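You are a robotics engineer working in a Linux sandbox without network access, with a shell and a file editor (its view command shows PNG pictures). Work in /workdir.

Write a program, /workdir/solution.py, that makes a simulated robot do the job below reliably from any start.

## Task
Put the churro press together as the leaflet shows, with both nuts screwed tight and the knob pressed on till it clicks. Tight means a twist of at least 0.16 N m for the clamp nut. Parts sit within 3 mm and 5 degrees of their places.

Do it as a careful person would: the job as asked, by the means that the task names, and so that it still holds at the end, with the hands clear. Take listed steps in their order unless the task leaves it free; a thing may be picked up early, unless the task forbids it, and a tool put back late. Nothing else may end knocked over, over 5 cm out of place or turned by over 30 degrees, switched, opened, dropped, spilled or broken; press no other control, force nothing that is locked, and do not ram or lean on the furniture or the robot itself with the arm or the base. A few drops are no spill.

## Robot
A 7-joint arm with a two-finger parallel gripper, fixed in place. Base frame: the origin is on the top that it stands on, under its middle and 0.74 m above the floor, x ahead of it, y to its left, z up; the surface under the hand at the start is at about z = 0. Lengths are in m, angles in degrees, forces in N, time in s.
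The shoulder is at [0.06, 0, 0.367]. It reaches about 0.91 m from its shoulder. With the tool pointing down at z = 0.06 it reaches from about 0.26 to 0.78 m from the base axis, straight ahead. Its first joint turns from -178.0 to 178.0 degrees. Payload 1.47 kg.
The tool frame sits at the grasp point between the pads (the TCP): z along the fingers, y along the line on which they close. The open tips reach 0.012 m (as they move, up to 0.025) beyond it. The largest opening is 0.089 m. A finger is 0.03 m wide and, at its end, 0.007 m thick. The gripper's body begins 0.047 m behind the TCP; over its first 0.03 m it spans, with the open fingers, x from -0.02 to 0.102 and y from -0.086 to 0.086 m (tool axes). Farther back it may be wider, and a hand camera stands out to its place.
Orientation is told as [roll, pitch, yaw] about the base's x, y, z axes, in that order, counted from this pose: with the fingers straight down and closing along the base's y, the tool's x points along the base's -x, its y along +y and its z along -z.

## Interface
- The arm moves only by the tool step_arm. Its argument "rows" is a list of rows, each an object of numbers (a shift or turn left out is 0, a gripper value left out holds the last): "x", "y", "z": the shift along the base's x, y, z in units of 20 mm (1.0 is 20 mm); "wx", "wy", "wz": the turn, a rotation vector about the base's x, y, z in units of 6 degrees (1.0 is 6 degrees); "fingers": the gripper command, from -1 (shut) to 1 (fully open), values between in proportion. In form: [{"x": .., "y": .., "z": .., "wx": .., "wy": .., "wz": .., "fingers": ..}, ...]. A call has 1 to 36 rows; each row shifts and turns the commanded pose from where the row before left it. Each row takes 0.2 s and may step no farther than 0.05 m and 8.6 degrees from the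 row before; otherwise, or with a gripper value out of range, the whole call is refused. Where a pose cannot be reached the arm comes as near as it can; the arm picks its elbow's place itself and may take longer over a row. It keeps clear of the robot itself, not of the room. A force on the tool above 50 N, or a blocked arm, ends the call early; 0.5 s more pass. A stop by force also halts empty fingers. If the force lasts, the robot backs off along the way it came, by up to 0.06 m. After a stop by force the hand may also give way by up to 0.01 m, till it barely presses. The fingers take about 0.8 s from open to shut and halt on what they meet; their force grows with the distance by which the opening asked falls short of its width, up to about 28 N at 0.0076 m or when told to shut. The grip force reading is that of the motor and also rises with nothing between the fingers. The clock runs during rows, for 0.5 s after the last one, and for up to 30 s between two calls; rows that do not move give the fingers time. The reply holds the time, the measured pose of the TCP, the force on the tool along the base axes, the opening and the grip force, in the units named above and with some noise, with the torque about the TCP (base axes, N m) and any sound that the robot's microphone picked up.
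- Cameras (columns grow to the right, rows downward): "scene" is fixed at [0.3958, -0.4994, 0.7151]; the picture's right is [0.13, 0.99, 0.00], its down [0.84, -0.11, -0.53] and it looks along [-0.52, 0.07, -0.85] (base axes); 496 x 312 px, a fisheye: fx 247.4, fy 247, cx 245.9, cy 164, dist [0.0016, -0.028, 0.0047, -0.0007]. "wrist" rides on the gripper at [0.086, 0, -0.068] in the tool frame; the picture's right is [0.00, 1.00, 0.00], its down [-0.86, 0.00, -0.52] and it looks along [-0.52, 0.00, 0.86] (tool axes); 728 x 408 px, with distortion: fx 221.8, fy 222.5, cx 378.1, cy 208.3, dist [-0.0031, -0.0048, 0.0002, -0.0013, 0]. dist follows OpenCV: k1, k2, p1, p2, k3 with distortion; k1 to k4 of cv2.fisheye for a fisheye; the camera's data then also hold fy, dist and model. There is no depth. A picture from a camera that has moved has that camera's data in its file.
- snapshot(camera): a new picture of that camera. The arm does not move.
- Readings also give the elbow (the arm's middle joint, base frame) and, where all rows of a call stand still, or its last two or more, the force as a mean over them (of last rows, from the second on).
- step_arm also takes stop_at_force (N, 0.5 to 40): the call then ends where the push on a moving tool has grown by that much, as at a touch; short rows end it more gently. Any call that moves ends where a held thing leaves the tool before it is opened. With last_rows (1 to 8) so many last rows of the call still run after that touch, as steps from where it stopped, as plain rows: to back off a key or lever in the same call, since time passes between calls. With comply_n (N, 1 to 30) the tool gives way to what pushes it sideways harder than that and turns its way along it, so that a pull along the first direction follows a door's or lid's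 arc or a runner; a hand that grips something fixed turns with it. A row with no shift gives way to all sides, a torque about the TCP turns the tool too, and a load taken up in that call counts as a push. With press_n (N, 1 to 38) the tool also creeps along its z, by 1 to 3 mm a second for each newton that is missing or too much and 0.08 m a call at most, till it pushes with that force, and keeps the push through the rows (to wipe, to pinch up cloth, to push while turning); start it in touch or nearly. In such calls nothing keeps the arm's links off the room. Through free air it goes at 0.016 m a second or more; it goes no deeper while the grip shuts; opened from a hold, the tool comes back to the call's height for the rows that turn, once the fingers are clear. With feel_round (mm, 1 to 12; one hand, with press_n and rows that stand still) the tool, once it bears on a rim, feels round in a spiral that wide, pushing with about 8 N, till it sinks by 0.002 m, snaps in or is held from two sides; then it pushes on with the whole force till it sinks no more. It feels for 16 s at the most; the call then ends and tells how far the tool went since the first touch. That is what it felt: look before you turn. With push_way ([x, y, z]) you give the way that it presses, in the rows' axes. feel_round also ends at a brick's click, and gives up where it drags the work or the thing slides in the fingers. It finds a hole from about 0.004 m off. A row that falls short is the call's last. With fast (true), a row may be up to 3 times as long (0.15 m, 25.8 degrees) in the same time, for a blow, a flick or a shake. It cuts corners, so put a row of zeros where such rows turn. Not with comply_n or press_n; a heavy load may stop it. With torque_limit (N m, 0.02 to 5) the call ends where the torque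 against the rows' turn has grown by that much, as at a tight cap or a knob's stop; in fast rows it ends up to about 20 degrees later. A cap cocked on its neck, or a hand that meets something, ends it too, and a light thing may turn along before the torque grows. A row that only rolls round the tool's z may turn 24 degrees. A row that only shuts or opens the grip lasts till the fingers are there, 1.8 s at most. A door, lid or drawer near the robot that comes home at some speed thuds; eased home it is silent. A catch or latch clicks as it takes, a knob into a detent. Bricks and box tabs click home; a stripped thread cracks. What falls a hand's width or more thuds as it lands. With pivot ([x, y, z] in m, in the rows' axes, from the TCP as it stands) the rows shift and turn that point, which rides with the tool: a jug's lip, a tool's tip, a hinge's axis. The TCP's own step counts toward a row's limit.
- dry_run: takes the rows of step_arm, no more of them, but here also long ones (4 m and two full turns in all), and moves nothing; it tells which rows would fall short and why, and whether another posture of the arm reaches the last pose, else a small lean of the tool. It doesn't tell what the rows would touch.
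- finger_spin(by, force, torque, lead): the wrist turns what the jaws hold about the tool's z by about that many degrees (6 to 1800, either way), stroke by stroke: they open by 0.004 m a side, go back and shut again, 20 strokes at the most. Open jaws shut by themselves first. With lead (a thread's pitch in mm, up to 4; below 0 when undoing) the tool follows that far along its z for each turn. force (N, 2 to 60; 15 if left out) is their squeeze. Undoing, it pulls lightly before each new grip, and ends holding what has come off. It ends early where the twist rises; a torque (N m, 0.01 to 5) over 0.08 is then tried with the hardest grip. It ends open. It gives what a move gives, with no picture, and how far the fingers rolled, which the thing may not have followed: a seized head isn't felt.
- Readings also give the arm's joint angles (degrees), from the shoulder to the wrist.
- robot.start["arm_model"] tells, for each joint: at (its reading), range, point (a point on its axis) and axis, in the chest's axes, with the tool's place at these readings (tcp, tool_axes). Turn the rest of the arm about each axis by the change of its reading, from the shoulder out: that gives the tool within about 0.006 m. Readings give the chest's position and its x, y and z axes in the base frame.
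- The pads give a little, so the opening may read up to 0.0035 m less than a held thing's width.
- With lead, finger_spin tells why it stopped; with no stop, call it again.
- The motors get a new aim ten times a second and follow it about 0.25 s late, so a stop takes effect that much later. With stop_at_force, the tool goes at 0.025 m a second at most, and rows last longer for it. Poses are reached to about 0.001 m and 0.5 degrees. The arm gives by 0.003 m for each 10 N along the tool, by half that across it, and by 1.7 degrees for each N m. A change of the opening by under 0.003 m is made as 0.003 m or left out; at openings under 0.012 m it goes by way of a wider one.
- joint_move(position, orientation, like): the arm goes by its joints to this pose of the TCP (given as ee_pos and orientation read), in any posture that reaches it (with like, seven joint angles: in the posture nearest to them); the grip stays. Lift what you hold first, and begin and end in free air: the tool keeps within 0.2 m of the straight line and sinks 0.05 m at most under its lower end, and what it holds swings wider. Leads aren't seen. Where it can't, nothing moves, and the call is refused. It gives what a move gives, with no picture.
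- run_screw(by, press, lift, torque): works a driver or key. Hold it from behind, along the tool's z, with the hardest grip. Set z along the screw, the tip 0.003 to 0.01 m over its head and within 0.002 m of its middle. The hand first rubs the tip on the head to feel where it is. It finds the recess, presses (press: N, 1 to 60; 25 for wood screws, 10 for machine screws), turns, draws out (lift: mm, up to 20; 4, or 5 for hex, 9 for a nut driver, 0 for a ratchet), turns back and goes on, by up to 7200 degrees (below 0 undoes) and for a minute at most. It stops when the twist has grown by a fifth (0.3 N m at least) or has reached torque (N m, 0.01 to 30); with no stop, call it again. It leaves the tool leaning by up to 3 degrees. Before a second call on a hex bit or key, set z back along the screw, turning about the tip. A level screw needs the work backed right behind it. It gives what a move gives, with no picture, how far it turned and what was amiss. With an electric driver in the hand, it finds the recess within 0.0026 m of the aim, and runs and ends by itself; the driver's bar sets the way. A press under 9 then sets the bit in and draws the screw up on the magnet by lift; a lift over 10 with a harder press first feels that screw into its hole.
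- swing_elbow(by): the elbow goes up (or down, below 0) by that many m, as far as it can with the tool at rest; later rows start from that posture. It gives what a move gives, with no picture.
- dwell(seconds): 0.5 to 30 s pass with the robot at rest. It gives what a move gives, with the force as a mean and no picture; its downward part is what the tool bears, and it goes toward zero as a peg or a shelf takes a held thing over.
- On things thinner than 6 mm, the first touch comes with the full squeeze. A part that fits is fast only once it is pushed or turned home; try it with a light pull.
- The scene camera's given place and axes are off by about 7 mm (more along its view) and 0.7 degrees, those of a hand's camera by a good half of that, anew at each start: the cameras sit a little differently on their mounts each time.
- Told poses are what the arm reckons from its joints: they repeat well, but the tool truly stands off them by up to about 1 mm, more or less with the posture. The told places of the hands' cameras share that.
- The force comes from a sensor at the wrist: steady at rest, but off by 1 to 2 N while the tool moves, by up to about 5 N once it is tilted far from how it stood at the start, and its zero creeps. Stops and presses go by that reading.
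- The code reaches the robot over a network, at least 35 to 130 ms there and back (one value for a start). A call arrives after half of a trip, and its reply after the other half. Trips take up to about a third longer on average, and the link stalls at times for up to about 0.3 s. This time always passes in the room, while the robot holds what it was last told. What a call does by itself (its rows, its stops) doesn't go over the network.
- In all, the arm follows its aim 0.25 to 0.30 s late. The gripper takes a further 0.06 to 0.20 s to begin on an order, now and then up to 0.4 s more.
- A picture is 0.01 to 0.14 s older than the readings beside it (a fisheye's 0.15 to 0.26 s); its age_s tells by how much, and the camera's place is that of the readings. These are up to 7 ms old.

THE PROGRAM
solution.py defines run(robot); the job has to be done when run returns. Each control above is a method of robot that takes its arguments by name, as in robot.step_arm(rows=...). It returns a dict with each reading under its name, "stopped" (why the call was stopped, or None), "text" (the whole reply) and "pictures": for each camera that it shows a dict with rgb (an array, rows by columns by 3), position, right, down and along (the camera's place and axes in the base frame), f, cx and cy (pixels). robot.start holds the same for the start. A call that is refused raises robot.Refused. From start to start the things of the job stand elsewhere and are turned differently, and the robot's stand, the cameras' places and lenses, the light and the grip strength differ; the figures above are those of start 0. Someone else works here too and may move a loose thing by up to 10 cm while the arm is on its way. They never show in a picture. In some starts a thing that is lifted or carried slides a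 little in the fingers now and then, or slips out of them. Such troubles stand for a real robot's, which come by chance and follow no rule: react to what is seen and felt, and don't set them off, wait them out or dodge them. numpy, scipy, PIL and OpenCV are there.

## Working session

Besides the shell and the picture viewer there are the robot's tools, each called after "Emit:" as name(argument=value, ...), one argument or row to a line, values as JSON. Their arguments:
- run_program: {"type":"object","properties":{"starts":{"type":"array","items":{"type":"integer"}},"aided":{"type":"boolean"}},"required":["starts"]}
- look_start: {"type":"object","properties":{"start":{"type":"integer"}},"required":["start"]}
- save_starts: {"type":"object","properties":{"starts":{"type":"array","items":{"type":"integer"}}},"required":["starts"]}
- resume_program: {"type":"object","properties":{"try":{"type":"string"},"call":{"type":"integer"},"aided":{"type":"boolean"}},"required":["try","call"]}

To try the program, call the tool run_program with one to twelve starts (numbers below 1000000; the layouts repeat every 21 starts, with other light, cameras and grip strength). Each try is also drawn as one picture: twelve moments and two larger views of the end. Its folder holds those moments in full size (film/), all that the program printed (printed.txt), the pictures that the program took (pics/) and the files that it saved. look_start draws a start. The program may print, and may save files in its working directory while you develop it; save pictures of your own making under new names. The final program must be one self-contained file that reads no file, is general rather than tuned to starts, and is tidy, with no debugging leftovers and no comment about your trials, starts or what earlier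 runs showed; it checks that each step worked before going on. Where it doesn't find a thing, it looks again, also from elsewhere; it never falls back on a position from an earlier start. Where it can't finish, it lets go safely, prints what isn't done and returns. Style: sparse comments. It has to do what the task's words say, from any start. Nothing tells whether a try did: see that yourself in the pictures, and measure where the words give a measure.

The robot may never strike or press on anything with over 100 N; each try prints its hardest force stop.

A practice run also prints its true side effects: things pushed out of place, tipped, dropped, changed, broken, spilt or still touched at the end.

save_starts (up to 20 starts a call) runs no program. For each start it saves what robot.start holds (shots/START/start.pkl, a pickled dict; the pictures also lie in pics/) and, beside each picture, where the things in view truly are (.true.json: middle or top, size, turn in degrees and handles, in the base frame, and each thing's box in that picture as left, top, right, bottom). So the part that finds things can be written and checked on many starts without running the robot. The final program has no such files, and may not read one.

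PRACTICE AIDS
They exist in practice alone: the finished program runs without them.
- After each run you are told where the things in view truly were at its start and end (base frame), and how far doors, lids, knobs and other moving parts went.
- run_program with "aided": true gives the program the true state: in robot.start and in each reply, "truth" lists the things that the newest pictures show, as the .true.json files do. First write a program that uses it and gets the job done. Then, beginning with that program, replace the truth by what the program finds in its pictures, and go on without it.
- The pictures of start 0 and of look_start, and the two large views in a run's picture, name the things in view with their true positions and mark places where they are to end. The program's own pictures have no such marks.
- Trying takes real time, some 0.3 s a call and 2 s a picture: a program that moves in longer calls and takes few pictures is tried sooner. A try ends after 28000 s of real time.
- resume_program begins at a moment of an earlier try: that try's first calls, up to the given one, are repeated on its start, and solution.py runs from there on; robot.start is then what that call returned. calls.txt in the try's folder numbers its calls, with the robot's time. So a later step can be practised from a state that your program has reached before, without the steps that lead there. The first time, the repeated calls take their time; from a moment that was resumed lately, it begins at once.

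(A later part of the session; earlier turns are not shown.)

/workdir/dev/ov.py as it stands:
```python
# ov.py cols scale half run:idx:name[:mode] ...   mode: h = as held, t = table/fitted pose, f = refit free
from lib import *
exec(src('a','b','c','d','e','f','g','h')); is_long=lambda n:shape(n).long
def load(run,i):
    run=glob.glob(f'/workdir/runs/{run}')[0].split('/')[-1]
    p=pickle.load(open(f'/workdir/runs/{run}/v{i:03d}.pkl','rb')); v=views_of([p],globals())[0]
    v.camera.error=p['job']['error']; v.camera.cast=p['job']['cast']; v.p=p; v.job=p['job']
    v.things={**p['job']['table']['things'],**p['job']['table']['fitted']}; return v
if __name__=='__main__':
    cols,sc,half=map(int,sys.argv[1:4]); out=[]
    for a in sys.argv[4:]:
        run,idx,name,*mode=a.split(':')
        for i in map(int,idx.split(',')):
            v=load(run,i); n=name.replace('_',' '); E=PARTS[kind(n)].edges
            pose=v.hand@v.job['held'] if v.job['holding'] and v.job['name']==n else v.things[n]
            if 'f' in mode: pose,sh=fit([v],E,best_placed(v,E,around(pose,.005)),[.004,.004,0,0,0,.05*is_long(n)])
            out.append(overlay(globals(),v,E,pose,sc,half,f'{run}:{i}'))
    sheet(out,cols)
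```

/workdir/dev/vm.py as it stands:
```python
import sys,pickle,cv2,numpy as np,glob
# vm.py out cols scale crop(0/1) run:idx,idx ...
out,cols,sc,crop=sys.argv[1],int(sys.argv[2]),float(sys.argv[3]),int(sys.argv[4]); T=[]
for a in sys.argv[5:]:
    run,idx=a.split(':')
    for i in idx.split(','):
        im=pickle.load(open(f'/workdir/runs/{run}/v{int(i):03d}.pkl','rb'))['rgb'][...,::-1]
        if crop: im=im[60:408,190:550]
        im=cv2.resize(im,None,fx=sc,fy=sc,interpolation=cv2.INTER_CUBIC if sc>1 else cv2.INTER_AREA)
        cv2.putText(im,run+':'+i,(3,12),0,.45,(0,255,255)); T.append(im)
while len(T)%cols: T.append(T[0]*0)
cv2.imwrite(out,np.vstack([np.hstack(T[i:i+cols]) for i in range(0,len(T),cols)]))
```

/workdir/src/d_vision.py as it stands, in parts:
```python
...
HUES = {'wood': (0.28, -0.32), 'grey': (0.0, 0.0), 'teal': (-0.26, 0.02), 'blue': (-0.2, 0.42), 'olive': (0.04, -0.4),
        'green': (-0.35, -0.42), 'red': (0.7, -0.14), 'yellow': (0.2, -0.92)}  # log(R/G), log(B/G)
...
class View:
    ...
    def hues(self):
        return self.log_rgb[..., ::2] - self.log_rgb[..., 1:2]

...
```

View /tmp/a.png

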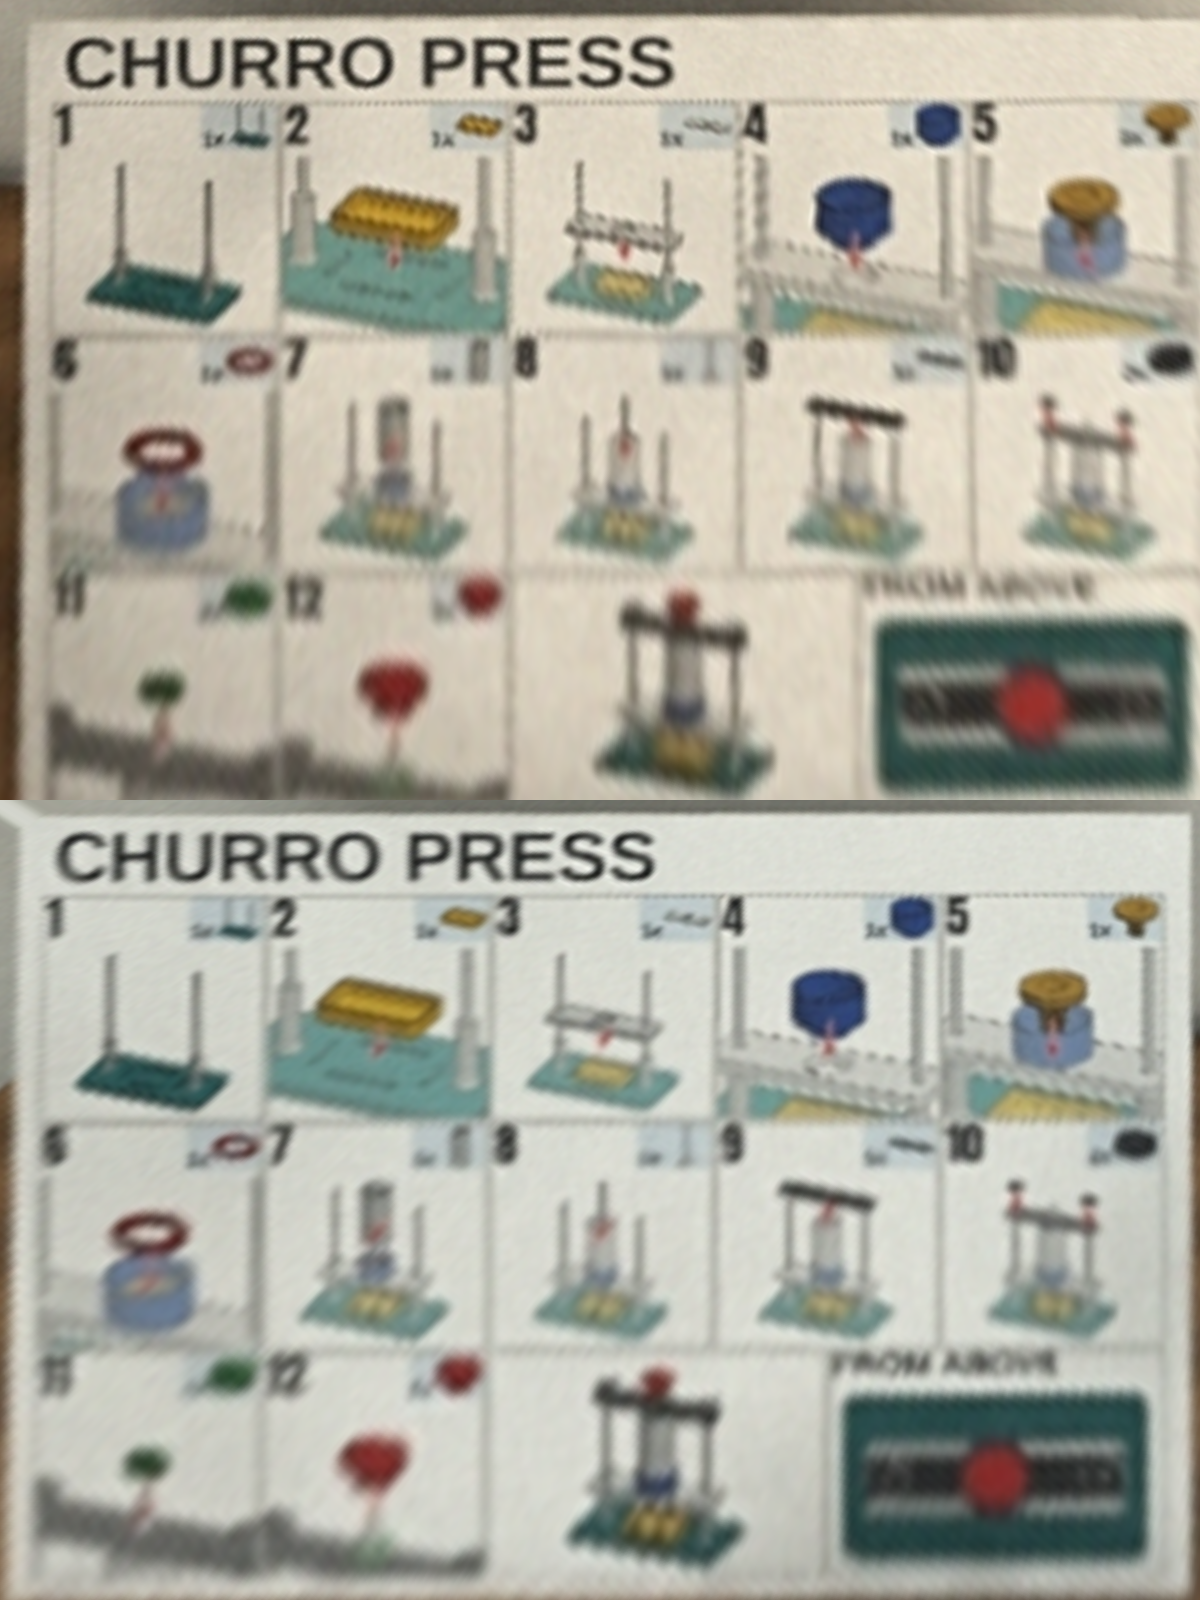

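Emit:
run_program(
  starts=[48,49,50,51,52,53,54,55,56,57,58,59],
  aided=true,
)

```text
start 48: the program ran to its end; ended at 58 s after 42 calls; force stops 0; side effects: none; picture: runs/032_start48/film.png
truly, at the start (base frame, m): press stand middle [0.302, 0.233, 0.122], turned -92.0 degrees; drip pan middle [0.417, 0.537, 0.009], turned 145.0 degrees; bridge plate middle [0.113, 0.475, 0.006], turned -61.0 degrees; nozzle holder middle [0.245, 0.459, 0.022], turned -51.0 degrees; star nozzle middle [0.301, 0.605, 0.019], turned 2.0 degrees; seal ring middle [0.293, 0.698, 0.004], turned -33.0 degrees; dough barrel middle [0.181, -0.19, 0.055], turned 46.0 degrees; dough plunger middle [0.4, 0.059, 0.076], turned 58.0 degrees; guide bar middle [0.319, -0.043, 0.007], turned -159.0 degrees; stop collar middle [0.529, 0.177, 0.006], turned -64.0 degrees; clamp nut middle [0.34, 0.416, 0.008], turned -174.0 degrees; clamp nut middle [0.448, -0.074, 0.008], turned 78.0 degrees; palm knob middle [0.434, 0.365, 0.017], turned -67.0 degrees; nozzle rest middle [0.405, 0.44, 0.016], turned 90.0 degrees; churro press leaflet middle [0.589, 0.448, 0.133], turned -90.0 degrees
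truly, at the end (base frame, m): press stand middle [0.302, 0.233, 0.122], turned -92.0 degrees; drip pan middle [0.417, 0.537, 0.009], turned 145.0 degrees; bridge plate middle [0.113, 0.475, 0.006], turned -61.0 degrees; nozzle holder middle [0.245, 0.459, 0.022], turned -51.0 degrees; star nozzle middle [0.301, 0.605, 0.019], turned 2.0 degrees; seal ring middle [0.293, 0.698, 0.004], turned -33.0 degrees; dough barrel middle [0.181, -0.19, 0.055], turned 46.0 degrees; dough plunger middle [0.4, 0.059, 0.076], turned 58.0 degrees; guide bar middle [0.319, -0.043, 0.007], turned -159.0 degrees; stop collar middle [0.529, 0.177, 0.006], turned -64.0 degrees; clamp nut middle [0.34, 0.416, 0.008], turned -174.0 degrees; clamp nut middle [0.448, -0.074, 0.008], turned 78.0 degrees; palm knob middle [0.434, 0.365, 0.017], turned -67.0 degrees
Stopped: the stand is not to be seen. Not fitted: pan, plate, holder, nozzle, ring, barrel, plunger, bar, first nut, second nut, collar, knob.

start 49: the program ran to its end; ended at 1296 s after 545 calls; force stops 0; side effects: none; picture: runs/032_start49/film.png
truly, at the start (base frame, m): press stand middle [0.256, 0.1, 0.122], turned 165.0 degrees; drip pan middle [0.219, 0.405, 0.009], turned 129.0 degrees; bridge plate middle [0.063, 0.292, 0.006], turned -72.0 degrees; nozzle holder middle [0.278, 0.521, 0.022], turned -165.0 degrees; star nozzle middle [0.216, 0.281, 0.019], turned -106.0 degrees; seal ring middle [0.357, 0.372, 0.004], turned -164.0 degrees; dough barrel middle [0.444, -0.206, 0.055], turned -102.0 degrees; dough plunger middle [0.354, -0.149, 0.076], turned -14.0 degrees; guide bar middle [0.064, -0.323, 0.007], turned -159.0 degrees; stop collar middle [0.344, -0.062, 0.006],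 turned -27.0 degrees; clamp nut middle [0.073, 0.511, 0.008], turned -152.0 degrees; palm knob middle [0.321, -0.268, 0.017], turned 124.0 degrees
truly, at the end (base frame, m): press stand middle [0.256, 0.1, 0.122], turned 165.0 degrees; drip pan middle [0.256, 0.1, 0.024], turned -15.0 degrees; bridge plate middle [0.257, 0.101, 0.081], turned 165.0 degrees; nozzle holder middle [0.257, 0.102, 0.095], turned 155.0 degrees; dough barrel middle [0.257, 0.102, 0.163], turned -47.0 degrees; guide bar middle [0.257, 0.1, 0.225], turned -15.0 degrees; stop collar middle [0.258, 0.102, 0.238], turned 14.0 degrees; clamp nut middle [0.332, 0.08, 0.24], turned 84.0 degrees; clamp nut middle [0.181, 0.12, 0.24], turned -135.0 degrees; palm knob middle [0.257, 0.101, 0.265], turned -165.0 degrees; churro press leaflet middle [0.543, 0.313, 0.133], turned -89.0 degrees; nozzle rest middle [0.355, 0.29, 0.016], turned 90.0 degrees
The churro press is put together.

start 50: the program ran to its end; ended at 1125 s after 507 calls; force stops 0; side effects: none; picture: runs/032_start50/film.png
truly, at the start (base frame, m): press stand middle [0.284, -0.351, 0.122], turned -85.0 degrees; drip pan middle [0.285, -0.087, 0.009], turned 98.0 degrees; bridge plate middle [0.123, -0.221, 0.006], turned -89.0 degrees; nozzle holder middle [0.406, 0.045, 0.022], turned 144.0 degrees; star nozzle middle [0.411, -0.26, 0.019], turned -69.0 degrees; seal ring middle [0.425, -0.087, 0.004], turned 131.0 degrees; dough barrel middle [0.43, -0.493, 0.055], turned -163.0 degrees; dough plunger middle [0.422, -0.719, 0.076], turned -128.0 degrees; guide bar middle [0.078, -0.524, 0.007], turned 14.0 degrees; stop collar middle [0.239, -0.614, 0.006], turned -107.0 degrees; clamp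 nut middle [0.184, -0.011, 0.008], turned -91.0 degrees; clamp nut middle [0.24, -0.528, 0.008], turned -41.0 degrees; palm knob middle [0.326, -0.522, 0.017], turned 167.0 degrees; churro press leaflet middle [0.592, -0.16, 0.133], turned -90.0 degrees; nozzle rest middle [0.405, -0.16, 0.016], turned 90.0 degrees
truly, at the end (base frame, m): press stand middle [0.284, -0.351, 0.122], turned -85.0 degrees; drip pan middle [0.284, -0.35, 0.024], turned 95.0 degrees; bridge plate middle [0.284, -0.35, 0.081], turned -85.0 degrees; nozzle holder middle [0.284, -0.349, 0.095], turned 69.0 degrees; dough barrel middle [0.284, -0.349, 0.163], turned -168.0 degrees; guide bar middle [0.284, -0.351, 0.225], turned 95.0 degrees; stop collar middle [0.285, -0.35, 0.238], turned -94.0 degrees; clamp nut middle [0.277, -0.273, 0.24], turned -174.0 degrees; clamp nut middle [0.29, -0.428, 0.24], turned 37.0 degrees; palm knob middle [0.285, -0.35, 0.265], turned 171.0 degrees
The churro press is put together.

start 51: the program ran to its end; ended at 1131 s after 518 calls; force stops 0; side effects: none; picture: runs/032_start51/film.png
truly, at the start (base frame, m): press stand middle [0.51, -0.132, 0.122], turned -48.0 degrees; drip pan middle [0.362, -0.018, 0.009], turned -35.0 degrees; bridge plate middle [0.24, -0.079, 0.006], turned -66.0 degrees; nozzle holder middle [0.191, 0.185, 0.022], turned 144.0 degrees; star nozzle middle [0.594, -0.03, 0.019], turned 74.0 degrees; seal ring middle [0.393, 0.117, 0.004], turned -43.0 degrees; dough barrel middle [0.454, -0.336, 0.055], turned -157.0 degrees; dough plunger middle [0.839, -0.271, 0.076], turned -11.0 degrees; guide bar middle [0.639, -0.461, 0.007], turned -116.0 degrees; stop collar middle [0.633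, -0.279, 0.006], turned 22.0 degrees; clamp nut middle [0.415, 0.224, 0.008], turned 118.0 degrees; clamp nut middle [0.762, -0.329, 0.008], turned -53.0 degrees; palm knob middle [0.716, -0.092, 0.017], turned -111.0 degrees; churro press leaflet middle [0.612, 0.234, 0.133], turned -45.0 degrees; nozzle rest middle [0.47, 0.103, 0.016], turned 135.0 degrees
truly, at the end (base frame, m): press stand middle [0.51, -0.132, 0.122], turned -48.0 degrees; drip pan middle [0.51, -0.134, 0.024], turned 132.0 degrees; bridge plate middle [0.51, -0.133, 0.081], turned -48.0 degrees; nozzle holder middle [0.51, -0.134, 0.095], turned 121.0 degrees; dough barrel middle [0.511, -0.135, 0.163], turned -130.0 degrees; guide bar middle [0.51, -0.133, 0.225], turned 132.0 degrees; stop collar middle [0.51, -0.134, 0.238], turned 103.0 degrees; clamp nut middle [0.458, -0.074, 0.24], turned -71.0 degrees; clamp nut middle [0.562, -0.19, 0.24], turned -29.0 degrees; palm knob middle [0.51, -0.134, 0.265], turned -118.0 degrees
The churro press is put together.

start 52: the program ran to its end; ended at 1069 s after 402 calls; force stops 0; side effects: none; picture: runs/032_start52/film.png
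truly, at the start (base frame, m): press stand middle [0.291, -0.044, 0.122], turned -84.0 degrees; drip pan middle [0.396, 0.307, 0.009], turned -168.0 degrees; bridge plate middle [0.176, 0.216, 0.006], turned -77.0 degrees; nozzle holder middle [0.462, 0.411, 0.022], turned -164.0 degrees; star nozzle middle [0.43, 0.014, 0.019], turned -77.0 degrees; seal ring middle [0.341, 0.203, 0.004], turned 173.0 degrees; dough barrel middle [0.442, -0.122, 0.055], turned -171.0 degrees; dough plunger middle [0.212, -0.212, 0.076], turned 113.0 degrees; guide bar middle [0.236, -0.447, 0.007], turned -105.0 degrees; stop collar middle [0.503, -0.152, 0.006], turned -94.0 degrees; clamp nut middle [0.264, 0.205, 0.008], turned -18.0 degrees; clamp nut middle [0.278, -0.217, 0.008], turned 119.0 degrees; palm knob middle [0.357, -0.251, 0.017], turned -136.0 degrees; churro press leaflet middle [0.598, 0.148, 0.133], turned -90.0 degrees; nozzle rest middle [0.405, 0.14, 0.016], turned 90.0 degrees
truly, at the end (base frame, m): press stand middle [0.29, -0.044, 0.122], turned -84.0 degrees; drip pan middle [0.291, -0.045, 0.024], turned 96.0 degrees; bridge plate middle [0.29, -0.044, 0.081], turned -84.0 degrees; nozzle holder middle [0.289, -0.043, 0.095], turned 139.0 degrees; dough barrel middle [0.289, -0.043, 0.163], turned -170.0 degrees; guide bar middle [0.289, -0.044, 0.225], turned -84.0 degrees; stop collar middle [0.29, -0.043, 0.238], turned -88.0 degrees; clamp nut middle [0.282, 0.034, 0.24], turned -98.0 degrees; clamp nut middle [0.299, -0.121, 0.24], turned -154.0 degrees; palm knob middle [0.29, -0.043, 0.265], turned -105.0 degrees; churro press leaflet middle [0.598, 0.148, 0.133], turned -90.0 degrees
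The churro press is put together.

start 53: the program ran to its end; ended at 1016 s after 424 calls; force stops 0; side effects: none; picture: runs/032_start53/film.png
truly, at the start (base frame, m): press stand middle [0.289, 0.213, 0.122], turned -81.0 degrees; drip pan middle [0.432, 0.234, 0.009], turned -2.0 degrees; bridge plate middle [0.099, 0.462, 0.006], turned -113.0 degrees; nozzle holder middle [0.306, 0.69, 0.022], turned 26.0 degrees; star nozzle middle [0.323, 0.435, 0.019], turned 97.0 degrees; seal ring middle [0.331, 0.519, 0.004], turned -126.0 degrees; dough barrel middle [0.504, 0.039, 0.055], turned 69.0 degrees; dough plunger middle [0.462, 0.145, 0.076], turned -100.0 degrees; guide bar middle [0.253, -0.129, 0.007], turned 97.0 degrees; stop collar middle [0.458, -0.034, 0.006], turned 13.0 degrees; clamp nut middle [0.447, 0.341, 0.008], turned 76.0 degrees; clamp nut middle [0.378, -0.215, 0.008], turned 120.0 degrees; palm knob middle [0.384, 0.048, 0.017], turned 169.0 degrees; churro press leaflet middle [0.592, 0.44, 0.133], turned -90.0 degrees; nozzle rest middle [0.405, 0.44, 0.016], turned 90.0 degrees
truly, at the end (base frame, m): press stand middle [0.289, 0.213, 0.122], turned -81.0 degrees; drip pan middle [0.288, 0.213, 0.024], turned -81.0 degrees; bridge plate middle [0.288, 0.214, 0.081], turned -81.0 degrees; nozzle holder middle [0.289, 0.214, 0.095], turned 0.0 degrees; dough barrel middle [0.289, 0.215, 0.163], turned 107.0 degrees; dough plunger middle [0.289, 0.215, 0.184], turned -76.0 degrees; guide bar middle [0.288, 0.214, 0.225], turned -81.0 degrees; clamp nut middle [0.301, 0.136, 0.24], turned -34.0 degrees; clamp nut middle [0.276, 0.29, 0.24], turned -71.0 degrees; palm knob middle [0.289, 0.215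, 0.265], turned -157.0 degrees
The churro press is put together.

start 54: the program ran to its end; ended at 1309 s after 575 calls; force stops 0; side effects: none; picture: runs/032_start54/film.png
truly, at the start (base frame, m): press stand middle [0.445, 0.091, 0.122], turned -141.0 degrees; drip pan middle [0.662, 0.397, 0.009], turned -11.0 degrees; bridge plate middle [0.498, 0.406, 0.006], turned -135.0 degrees; nozzle holder middle [0.779, 0.306, 0.022], turned -153.0 degrees; star nozzle middle [0.553, 0.243, 0.019], turned 87.0 degrees; seal ring middle [0.738, 0.229, 0.004], turned -55.0 degrees; dough barrel middle [0.386, -0.108, 0.055], turned 1.0 degrees; dough plunger middle [0.237, 0.163, 0.076], turned -179.0 degrees; guide bar middle [0.155, -0.144, 0.007], turned 36.0 degrees; stop collar middle [0.2, -0.233, 0.006], turned 150.0 degrees; clamp nut middle [0.57, 0.051, 0.008], turned -150.0 degrees; clamp nut middle [0.312, -0.058, 0.008], turned 57.0 degrees; palm knob middle [0.491, -0.088, 0.017], turned -41.0 degrees; nozzle rest middle [0.668, 0.166, 0.016], turned 45.0 degrees; churro press leaflet middle [0.823, 0.058, 0.133], turned -137.0 degrees
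truly, at the end (base frame, m): press stand middle [0.444, 0.091, 0.122], turned -141.0 degrees; drip pan middle [0.444, 0.091, 0.024], turned 39.0 degrees; bridge plate middle [0.443, 0.091, 0.081], turned -141.0 degrees; nozzle holder middle [0.443, 0.092, 0.095], turned -164.0 degrees; dough barrel middle [0.443, 0.092, 0.163], turned 36.0 degrees; guide bar middle [0.445, 0.09, 0.225], turned 39.0 degrees; stop collar middle [0.445, 0.091, 0.238], turned -134.0 degrees; clamp nut middle [0.384, 0.042, 0.24], turned -130.0 degrees; clamp nut middle [0.505, 0.139, 0.24], turned 163.0 degrees; palm knob middle [0.444, 0.091, 0.265], turned -18.0 degrees
The bar was felt to go in and lies nowhere else, but is not seen at its place.
The churro press is put together.

start 55: the program ran to its end; ended at 1337 s after 590 calls; force stops 0; side effects: none; picture: runs/032_start55/film.png
truly, at the start (base frame, m): press stand middle [0.47, -0.129, 0.122], turned -33.0 degrees; drip pan middle [0.318, 0.011, 0.009], turned -41.0 degrees; bridge plate middle [0.2, -0.128, 0.006], turned 141.0 degrees; nozzle holder middle [0.295, 0.142, 0.022], turned 126.0 degrees; star nozzle middle [0.586, -0.024, 0.019], turned -123.0 degrees; seal ring middle [0.177, 0.147, 0.004], turned 92.0 degrees; dough barrel middle [0.714, -0.035, 0.055], turned -73.0 degrees; dough plunger middle [0.72, -0.239, 0.076], turned 70.0 degrees; guide bar middle [0.688, -0.371, 0.007], turned 151.0 degrees; stop collar middle [0.516, -0.339, 0.006], turned -9.0 degrees; clamp nut middle [0.46, 0.063, 0.008], turned 91.0 degrees; clamp nut middle [0.63, -0.108, 0.008], turned 135.0 degrees; palm knob middle [0.802, -0.337, 0.017], turned 20.0 degrees; churro press leaflet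 middle [0.548, 0.222, 0.133], turned -44.0 degrees; nozzle rest middle [0.4, 0.103, 0.016], turned 135.0 degrees
truly, at the end (base frame, m): press stand middle [0.47, -0.129, 0.122], turned -33.0 degrees; drip pan middle [0.471, -0.13, 0.024], turned -34.0 degrees; bridge plate middle [0.469, -0.128, 0.081], turned 147.0 degrees; nozzle holder middle [0.469, -0.129, 0.095], turned 88.0 degrees; dough barrel middle [0.47, -0.13, 0.163], turned -86.0 degrees; guide bar middle [0.47, -0.13, 0.225], turned 147.0 degrees; stop collar middle [0.469, -0.131, 0.238], turned 34.0 degrees; clamp nut middle [0.535, -0.172, 0.24], turned 156.0 degrees; clamp nut middle [0.404, -0.087, 0.24], turned -151.0 degrees; palm knob middle [0.469, -0.131, 0.265], turned 67.0 degrees
The churro press is put together.

start 56: the program ran to its end; ended at 1071 s after 402 calls; force stops 0; side effects: none; picture: runs/032_start56/film.png
truly, at the start (base frame, m): press stand middle [0.267, -0.135, 0.122], turned -97.0 degrees; drip pan middle [0.335, 0.064, 0.009], turned 96.0 degrees; bridge plate middle [0.199, 0.141, 0.006], turned -90.0 degrees; nozzle holder middle [0.296, 0.172, 0.022], turned -78.0 degrees; star nozzle middle [0.2, 0.288, 0.019], turned -138.0 degrees; seal ring middle [0.333, 0.271, 0.004], turned -47.0 degrees; dough barrel middle [0.188, -0.402, 0.055], turned 49.0 degrees; dough plunger middle [0.278, -0.434, 0.076], turned -180.0 degrees; guide bar middle [0.067, -0.336, 0.007], turned -71.0 degrees; stop collar middle [0.439, -0.144, 0.006], turned -85.0 degrees; clamp nut middle [0.315, 0.368, 0.008], turned -167.0 degrees; clamp nut middle [0.369, -0.297, 0.008], turned -32.0 degrees; palm knob middle [0.436, -0.369, 0.017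], turned -125.0 degrees
truly, at the end (base frame, m): press stand middle [0.267, -0.135, 0.122], turned -97.0 degrees; drip pan middle [0.268, -0.135, 0.024], turned -97.0 degrees; bridge plate middle [0.267, -0.134, 0.081], turned 83.0 degrees; nozzle holder middle [0.266, -0.133, 0.095], turned -160.0 degrees; dough barrel middle [0.266, -0.133, 0.163], turned 87.0 degrees; guide bar middle [0.267, -0.134, 0.225], turned -97.0 degrees; stop collar middle [0.267, -0.133, 0.238], turned -100.0 degrees; clamp nut middle [0.277, -0.058, 0.24], turned -148.0 degrees; clamp nut middle [0.257, -0.212, 0.24], turned -44.0 degrees; palm knob middle [0.266, -0.133, 0.265], turned -112.0 degrees
The churro press is put together.

start 57: the program ran to its end; ended at 1120 s after 459 calls; force stops 0; side effects: none; picture: runs/032_start57/film.png
truly, at the start (base frame, m): press stand middle [0.222, -0.116, 0.122], turned -105.0 degrees; drip pan middle [0.269, 0.072, 0.009], turned -90.0 degrees; bridge plate middle [0.166, 0.156, 0.006], turned -98.0 degrees; nozzle holder middle [0.388, 0.171, 0.022], turned 1.0 degrees; star nozzle middle [0.439, -0.191, 0.019], turned -157.0 degrees; seal ring middle [0.345, 0.334, 0.004], turned -100.0 degrees; dough barrel middle [0.431, -0.322, 0.055], turned -157.0 degrees; dough plunger middle [0.235, -0.571, 0.076], turned 126.0 degrees; guide bar middle [0.162, -0.357, 0.007], turned -105.0 degrees; stop collar middle [0.355, -0.45, 0.006], turned -6.0 degrees; clamp nut middle [0.273, 0.295, 0.008], turned -117.0 degrees; clamp nut middle [0.096, -0.227, 0.008], turned -171.0 degrees; palm knob middle [0.298, -0.322, 0.017], turned 136.0 degrees
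truly, at the end (base frame, m): press stand middle [0.222, -0.116, 0.122], turned -105.0 degrees; drip pan middle [0.222, -0.115, 0.024], turned -105.0 degrees; bridge plate middle [0.221, -0.117, 0.081], turned -105.0 degrees; nozzle holder middle [0.221, -0.117, 0.095], turned 151.0 degrees; dough barrel middle [0.221, -0.116, 0.163], turned -157.0 degrees; guide bar middle [0.222, -0.117, 0.225], turned -105.0 degrees; stop collar middle [0.222, -0.116, 0.238], turned -1.0 degrees; clamp nut middle [0.242, -0.041, 0.246], turned 21.0 degrees; clamp nut middle [0.202, -0.191, 0.24], turned -39.0 degrees; palm knob middle [0.222, -0.117, 0.265], turned 152.0 degrees
The churro press is put together.

start 58: the program ran to its end; ended at 1172 s after 492 calls; force stops 0; side effects: none; picture: runs/032_start58/film.png
truly, at the start (base frame, m): press stand middle [0.321, -0.305, 0.122], turned -156.0 degrees; drip pan middle [0.318, -0.129, 0.009], turned 144.0 degrees; bridge plate middle [0.188, -0.041, 0.006], turned -111.0 degrees; nozzle holder middle [0.31, 0.077, 0.022], turned -169.0 degrees; star nozzle middle [0.323, -0.022, 0.019], turned -20.0 degrees; seal ring middle [0.399, 0.093, 0.004], turned -40.0 degrees; dough barrel middle [0.513, -0.357, 0.055], turned -176.0 degrees; dough plunger middle [0.501, -0.568, 0.076], turned 59.0 degrees; guide bar middle [0.042, -0.342, 0.007], turned 33.0 degrees; stop collar middle [0.445, -0.457, 0.006], turned 112.0 degrees; clamp nut middle [0.245, 0.209, 0.008], turned -94.0 degrees; clamp nut middle [0.347, -0.483, 0.008], turned 61.0 degrees; palm knob middle [0.279, -0.474, 0.017], turned 105.0 degrees; nozzle rest middle [0.405, -0.06, 0.016], turned 90.0 degrees
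truly, at the end (base frame, m): press stand middle [0.321, -0.305, 0.122], turned -156.0 degrees; drip pan middle [0.32, -0.304, 0.024], turned -157.0 degrees; bridge plate middle [0.322, -0.305, 0.081], turned 23.0 degrees; nozzle holder middle [0.322, -0.303, 0.095], turned 143.0 degrees; dough barrel middle [0.322, -0.303, 0.163], turned -178.0 degrees; dough plunger middle [0.322, -0.303, 0.184], turned 63.0 degrees; guide bar middle [0.322, -0.304, 0.225], turned -156.0 degrees; stop collar middle [0.322, -0.303, 0.238], turned 107.0 degrees; clamp nut middle [0.393, -0.273, 0.24], turned -104.0 degrees; clamp nut middle [0.25, -0.336, 0.24], turned 123.0 degrees; palm knob middle [0.322, -0.303, 0.265], turned 124.0 degrees
The churro press is put together.

start 59: the program ran to its end; ended at 1084 s after 473 calls; force stops 0; side effects: none; picture: runs/032_start59/film.png
truly, at the start (base frame, m): press stand middle [0.504, -0.14, 0.122], turned 134.0 degrees; drip pan middle [0.343, -0.034, 0.009], turned -20.0 degrees; bridge plate middle [0.31, -0.154, 0.006], turned -48.0 degrees; nozzle holder middle [0.354, 0.119, 0.022], turned -119.0 degrees; star nozzle middle [0.662, -0.043, 0.019], turned -125.0 degrees; seal ring middle [0.419, 0.173, 0.004], turned 140.0 degrees; dough barrel middle [0.634, -0.287, 0.055], turned 150.0 degrees; dough plunger middle [0.806, -0.033, 0.076], turned -1.0 degrees; guide bar middle [0.56, -0.492, 0.007], turned 112.0 degrees; stop collar middle [0.703, -0.325, 0.006], turned 92.0 degrees; clamp nut middle [0.257, 0.087, 0.008], turned 109.0 degrees; clamp nut middle [0.567, -0.339, 0.008], turned 107.0 degrees; palm knob middle [0.585, -0.009, 0.017], turned 116.0 degrees
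truly, at the end (base frame, m): press stand middle [0.504, -0.14, 0.122], turned 134.0 degrees; drip pan middle [0.505, -0.139, 0.024], turned -46.0 degrees; bridge plate middle [0.503, -0.139, 0.081], turned -45.0 degrees; nozzle holder middle [0.503, -0.139, 0.095], turned -155.0 degrees; dough barrel middle [0.504, -0.139, 0.163], turned 160.0 degrees; guide bar middle [0.505, -0.14, 0.225], turned 134.0 degrees; stop collar middle [0.504, -0.139, 0.238], turned 100.0 degrees; clamp nut middle [0.45, -0.084, 0.24], turned 131.0 degrees; clamp nut middle [0.558, -0.196, 0.24], turned -163.0 degrees; palm knob middle [0.504, -0.139, 0.265], turned 100.0 degrees
The churro press is put together.
```

```bash
cd /workdir; ./S '032*'
```

```text
== 032_start48 0 parts; Stopped: the stand is not to be seen. Not fitted: pan, plate, holder, nozzle, ring, barrel, plunger, bar, first nut, second nut, collar, knob.
  
== 032_start49 12 parts; The churro press is put together.
   slid:plate feel:holder slid:holder feel:holder noclose:nozzle rehover:nozzle rehover:nozzle aside:nozzle rehover:nozzle aside:nozzle aside:secondnut
== 032_start50 12 parts; The churro press is put together.
   feel:plate feel:plate aside:plunger aside:firstnut aside:secondnut aside:knob
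== 032_start51 12 parts; The churro press is put together.
   aside:plunger aside:bar aside:firstnut feel:firstnut aside:collar
== 032_start52 12 parts; The churro press is put together.
  LOST pan #54 thud [0.3175, -0.0415, 0.2205] [-
   aside:plate slid:plate slid:secondnut
== 032_start53 12 parts; The churro press is put together.
   slid:plate aside:holder
== 032_start54 12 parts; The churro press is put together.
   noclose:pan rehover:pan feel:plate aside:holder aside:ring aside:bar feel:bar slid:bar search:bar aside:firstnut feel:collar
== 032_start55 12 parts; The churro press is put together.
  LOST nozzle #157  [0.5857, -0.0237, 0.0922] [0
  LOST collar #484  [0.5133, -0.3007, 0.1254] [0
   noclose:plate rehover:plate feel:plate feel:plate search:nozzle aside:ring aside:bar aside:secondnut search:collar aside:knob
== 032_start56 12 parts; The churro press is put together.
   nolocate:secondnut rehover:secondnut
== 032_start57 12 parts; The churro press is put together.
   aside:plate noclose:plate rehover:plate feel:plate feel:plate slid:barrel slid:plunger slid:bar
== 032_start58 12 parts; The churro press is put together.
   aside:plate rehover:plate feel:plate aside:plunger rehover:bar feel:knob
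== 032_start59 12 parts; The churro press is put together.
  LOST pan #55 thud [0.3564, -0.0116, 0.2253] [0
   search:pan feel:plate slid:plate aside:plunger feel:bar aside:collar
```

```bash
cd /workdir; awk '/> fit_part first nut/{f=1} /> fit_part collar/{f=0} f' runs/032_start57/log.txt | awk '/> put_in/{f=1} /> take/{f=0} f' | grep -v ' dry' | sed -E 's/FORCE lies on the row.s line, as far along as the tool got/FORCE/' | cut -c1-400 | grep -E 'finge|is_down|verify|fit <|lower|screw' | head -40; cd dev; python3 vm.py /tmp/a.png 3 0.6 0 032_start48:0,1,2,3,4,5
```

```text
> lower <202.2 -191.5 232.0 h130.4 t0.0> 0.245 0.2405
< lower None <203.0 -192.1 240.8 h130.5 t0.1>
  fit <96.7 -227.1 0.2 h-0.0 t0.0> inhand <0.6 0.6 26.4 h69.4 t179.7> 0.73
  fit <202.9 -191.5 239.9 h130.6 t0.3> inhand <0.5 0.6 27.1 h69.4 t179.6> 0.66
  fit <199.2 -192.7 236.5 h130.5 t0.3> inhand <-3.4 0.5 30.5 h69.4 t179.8> 0.80
> screw_down first nut
   #352 finge 600 15 0.25 1.5 t 671.3 [0.202, -0.1918, 0.2661] [-0.7, 0.2, 141.4] F [0.2, 0.5, 0.0] M [-0.08, 0.03, 0.0] op 0.0447 0.0 J [-14, -57, -38, 163, -32, 71, 14] ['fingers rolled: 600.0', 'strokes: 5']
   #354 finge 600 15 0.25 1.5 t 715.4 [0.2019, -0.1919, 0.2628] [-0.6, -0.1, 82.1] F [0.2, 0.7, -0.1] M [-0.1, 0.03, 0.0] op 0.0447 0.0 J [-32, -49, -21, 165, -18, 63, 59] ['fingers rolled: 600.0', 'strokes: 4']
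   #356 finge 600 15 0.25 1.5 t 769.5 [0.2016, -0.1921, 0.2616] [-0.3, -1.0, -156.7] F [-0.1, 0.8, -0.6] M [-0.11, -0.01, 0.0] op 0.0447 0.1 J [8, -73, -52, 160, -49, 87, -31] ['fingers rolled: 600.0', 'strokes: 5']
   #358 finge 600 15 0.25 1.5 t 810.0 [0.2023, -0.1917, 0.2579] [-0.1, -0.5, -105.6] F [-0.1, 0.3, -0.2] M [-0.04, -0.01, 0.0] op 0.0443 0.1 J [13, -82, -55, 160, -54, 94, -77] ['fingers rolled: 347.0', 'strokes: 5', 'stopped: the twist at the wrist rose to the torque asked for']
< screw_down None
> verify first nut v74
  fit <202.4 -191.2 232.0 h75.4 t0.0> inhand <1.2 0.4 85.8 h179.1 t179.4> 0.69
< verify True
> lower <241.5 -40.6 232.0 h10.4 t0.0> 0.245 0.2405
< lower None <241.9 -40.4 240.4 h10.3 t0.2>
> screw_down second nut
   #388 finge 600 15 0.25 1.5 t 869.4 [0.2423, -0.0401, 0.2687] [0.1, 0.1, -155.6] F [3.2, -4.0, -0.1] M [-0.09, 0.0, 0.03] op 0.0319 28.3 J [-87, -105, 47, 164, 52, 116, -98] ['fingers rolled: 41.0', 'strokes: 2', 'stopped: the arm has no room for the strokes']
   #390 finge 600 15 0.25 1.5 t 933.7 [0.2416, -0.0405, 0.2664] [-0.2, 0.4, -145.5] F [0.3, 0.7, -0.7] M [-0.1, 0.05, 0.0] op 0.0477 0.0 J [-76, -94, 46, 166, 48, 104, -100] ['fingers rolled: 300.0', 'strokes: 6']
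   #392 finge 600 15 0.25 1.5 t 995.8 [0.2412, -0.0406, 0.2632] [0.0, 0.9, -155.2] F [-0.1, 0.6, -0.3] M [-0.08, 0.0, 0.0] op 0.0447 0.0 J [-67, -87, 43, 168, 44, 96, -84] ['fingers rolled: 230.0', 'strokes: 7']
   #394 finge 600 15 0.25 1.5 t 1017.6 [0.2431, -0.0409, 0.2619] [-0.8, -0.5, 179.3] F [0.1, 0.8, -0.6] M [-0.12, 0.02, -0.01] op 0.0443 0.0 J [-88, -105, 49, 164, 53, 116, -74] ['fingers rolled: 16.0', 'strokes: 3', 'stopped: the twist at the wrist rose to the torque asked for']
< screw_down None
> verify second nut v80
  fit <238.8 -40.6 232.0 h75.4 t0.0> inhand <-2.9 1.0 88.3 h103.9 t179.2> 0.74
< verify True
```

View /tmp/a.png

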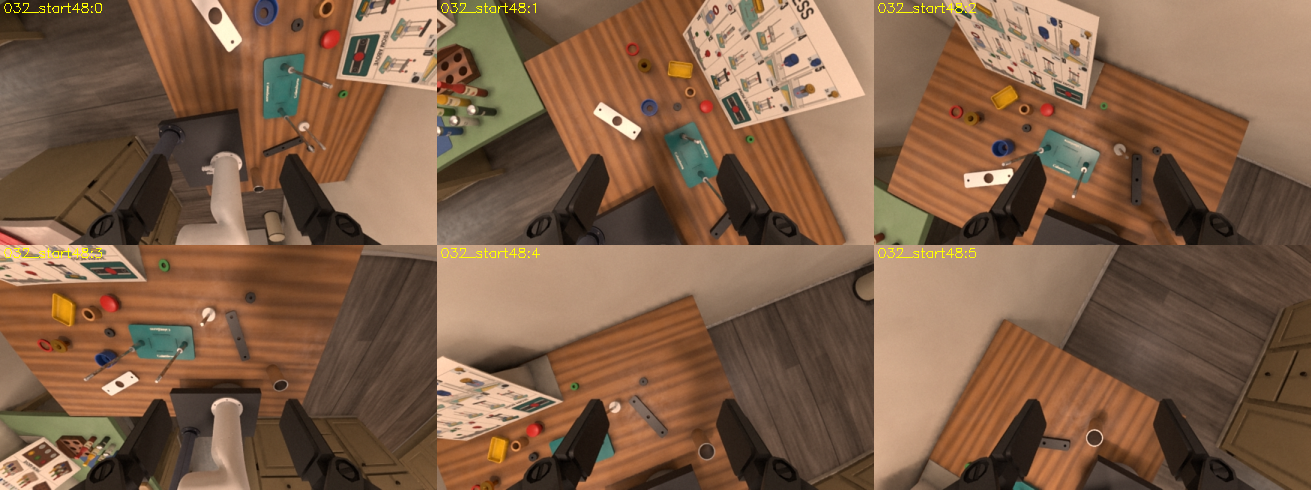

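```bash
cd /workdir; awk '/> fit_part second nut/{f=1} /> fit_part collar/{f=0} f' runs/032_start57/log.txt | grep -E '#[0-9]+ (step|joint|finge)|REFUSED' | sed -E 's/ F \[.*op / op /' | cut -c1-150 | head -24; cd dev; cat > t29.py <<'E'
from t16 import *
import collections
res=[]
for d in sorted(glob.glob('/workdir/runs/0[23][0-9]_start*')):
    run=d.split('/')[-1]
    if not os.path.exists(d+'/v013.pkl') or run[:3] in ('025','026','027','020','021'): continue
    try: v=load(run,13)
    except Exception: continue
    res.append((run,v.job['cast']))
for r in res: print(r[0][-2:],r[1].round(2),end='; ')
V=[load('032_start48',i) for i in range(7)]
h=np.vstack([v.hues[v.steep&(v.open_view>0)][::7] for v in V])
H,xe,ye=np.histogram2d(h[:,0],h[:,1],np.arange(-1,1.01,0.01)); H=cv2.GaussianBlur(H,(0,0),1.5)
im=cv2.resize(np.uint8(255*(H/H.max())**0.3),None,fx=3,fy=3,interpolation=cv2.INTER_NEAREST); im=cv2.cvtColor(im,cv2.COLOR_GRAY2BGR)
c=V[0].camera; c.cast=load('032_start48',13).job['cast']
for n,(r,b) in HUES.items(): cv2.putText(im,'.'+n,(int((b+c.cast[1]+1)*300),int((r+c.cast[0]+1)*300)),0,.4,(0,255,255))
cv2.imwrite('/tmp/a.png',im)
E
sed -i '1a import os' t29.py; python3 t29.py
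```

```text
   #363 step_ 5 t 815.2 [0.2017, -0.1914, 0.3685] [0.0, -0.6, -105.5] op 0.0596 0.1 J [19, -76, -39, 145, -40, 104, -78] 
   #364 step_ 6 t 817.0 [0.2569, -0.2658, 0.4201] [-0.1, 0.3, -105.6] op 0.0596 0.1 J [30, -62, -48, 124, -42, 103, -83] 
   #365 step_ 1 t 818.1 [0.2569, -0.2657, 0.4201] [-0.1, 0.2, -105.6] op 0.0884 0.0 J [30, -62, -48, 124, -42, 103, -83] 
   #366 joint t 820.5 [0.2566, -0.2653, 0.4197] [0.0, 0.2, -105.4] op 0.0884 0.0 J [-50, -29, -3, 129, -1, 80, -127] 
   #368 step_ 14 t 824.1 [0.356, 0.2105, 0.3048] [0.0, 0.2, -121.9] op 0.0884 0.1 J [-25, -34, 54, 139, 30, 66, -48] 
   #369 step_ 4 t 825.5 [0.2749, 0.3016, 0.2801] [0.2, -0.1, -125.5] op 0.0884 0.0 J [-17, -39, 64, 139, 38, 66, -31] 
   #371 step_ 1 t 827.0 [0.2751, 0.3015, 0.281] [0.1, 0.0, -125.6] op 0.0424 0.1 J [-17, -39, 64, 139, 38, 67, -31] 
   #372 step_ 6 6 t 835.5 [0.2754, 0.302, 0.0878] [0.1, 0.0, -125.6] op 0.0424 0.0 J [-56, -33, 118, 144, 60, 34, -43] 
   #374 step_ 1 t 836.4 [0.2771, 0.301, 0.0726] [0.1, -0.1, -125.6] op 0.0424 0.1 J [-60, -36, 123, 143, 64, 33, -46] 
   #375 step_ 13 4 t 839.6 [0.2763, 0.3028, 0.0285] [0.1, 0.0, -125.5] op 0.0424 0.1 J [-67, -42, 133, 139, 75, 31, -53] 
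   #376 step_ 1 t 840.7 [0.2763, 0.3028, 0.0286] [0.1, 0.0, -125.5] op 0.0319 28.1 J [-67, -42, 133, 139, 75, 31, -53] 
   #378 step_ 5 t 842.4 [0.2762, 0.3023, 0.0732] [0.1, -0.1, -125.5] op 0.0319 28.2 J [-59, -36, 122, 143, 64, 33, -46] 
   #380 step_ 14 t 846.1 [0.372, -0.0676, 0.1039] [0.2, -0.1, -115.3] op 0.0319 28.1 J [-108, -21, 106, 156, 51, 26, -113] 
   #381 step_ 14 t 850.0 [0.306, -0.0529, 0.3001] [0.1, 0.1, -115.2] op 0.0319 27.9 J [-72, -68, 46, 155, 42, 86, -119] 
   #382 step_ 5 t 851.6 [0.2753, -0.0461, 0.3] [0.1, 0.1, -115.2] op 0.0319 27.8 J [-69, -75, 42, 159, 40, 91, -120] 
   #383 step_ 2 6 t 853.8 [0.2413, -0.0384, 0.2993] [0.0, 0.1, -115.2] op 0.0319 27.7 J [-68, -84, 38, 163, 38, 98, -122] 
   #385 step_ 4 t 855.2 [0.2413, -0.0386, 0.2866] [0.0, 0.1, -115.2] op 0.0319 27.8 J [-67, -85, 39, 165, 40, 97, -122] 
   #386 step_ 15 2.5 t 858.4 [0.2419, -0.0396, 0.2693] [0.0, 0.1, -115.2] op 13: FORCE lies on the row's line, as far along as the tool got"]
   #388 finge 600 15 0.25 1.5 t 869.4 [0.2423, -0.0401, 0.2687] [0.1, 0.1, -155.6] op 0.0319 28.3 J [-87, -105, 47, 164, 52, 116, -98] ['fingers rolle
   #389 step_ 1 t 870.2 [0.2423, -0.0401, 0.2687] [0.1, 0.0, -155.6] op 0.0319 27.5 J [-86, -104, 47, 164, 52, 114, -97] 
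   #390 finge 600 15 0.25 1.5 t 933.7 [0.2416, -0.0405, 0.2664] [-0.2, 0.4, -145.5] op 0.0477 0.0 J [-76, -94, 46, 166, 48, 104, -100] ['fingers rolle
   #391 step_ 1 t 934.4 [0.2422, -0.0398, 0.264] [-0.2, 0.4, -145.5] op 0.0477 0.0 J [-75, -94, 47, 166, 48, 104, -100] 
   #392 finge 600 15 0.25 1.5 t 995.8 [0.2412, -0.0406, 0.2632] [0.0, 0.9, -155.2] op 0.0447 0.0 J [-67, -87, 43, 168, 44, 96, -84] ['fingers rolled: 
   #393 step_ 1 t 996.6 [0.2419, -0.0395, 0.2622] [-0.2, -0.2, -155.2] op 0.0447 0.1 J [-67, -87, 44, 168, 44, 96, -83] 
21 [0.03 0.02]; 25 [ 0.04 -0.04]; 26 [-0.04  0.01]; 27 [ 0.03 -0.08]; 28 [0.   0.01]; 29 [-0.01  0.07]; 31 [0.04 0.  ]; 32 [ 0.02 -0.03]; 33 [ 0.02 -0.02]; 22 [-0.   -0.03]; 26 [-0.04  0.01]; 20 [ 0.08 -0.08]; 22 [-0.   -0.03]; 28 [0.   0.01]; 29 [-0.01  0.07]; 32 [ 0.02 -0.03]; 33 [ 0.02 -0.02]; 22 [-0.   -0.03]; 28 [0.   0.01]; 32 [ 0.02 -0.03]; 33 [ 0.02 -0.02]; 34 [-0.05  0.05]; 35 [0.03 0.02]; 36 [-0.01  0.02]; 37 [ 0.03 -0.05]; 38 [ 0.04 -0.04]; 39 [-0.04  0.04]; 40 [-0.02  0.02]; 41 [ 0.06 -0.04]; 34 [-0.05  0.05]; 36 [-0.01  0.02]; 42 [-0.01 -0.01]; 43 [0.04 0.05]; 44 [ 0.07 -0.1 ]; 45 [ 0.06 -0.08]; 46 [ 0.03 -0.07]; 47 [-0.02 -0.  ]; 48 [-0.07  0.14]; 49 [0.02 0.02]; 50 [-0.02  0.03]; 51 [ 0.05 -0.08]; 52 [0.04 0.  ]; 53 [ 0.04 -0.04]; 54 [-0.   -0.02]; 55 [ 0.07 -0.06]; 56 [ 0.07 -0.09]; 57 [-0.03 -0.01]; 58 [ 0.04 -0.03]; 59 [-0.01 -0.02]; 
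```

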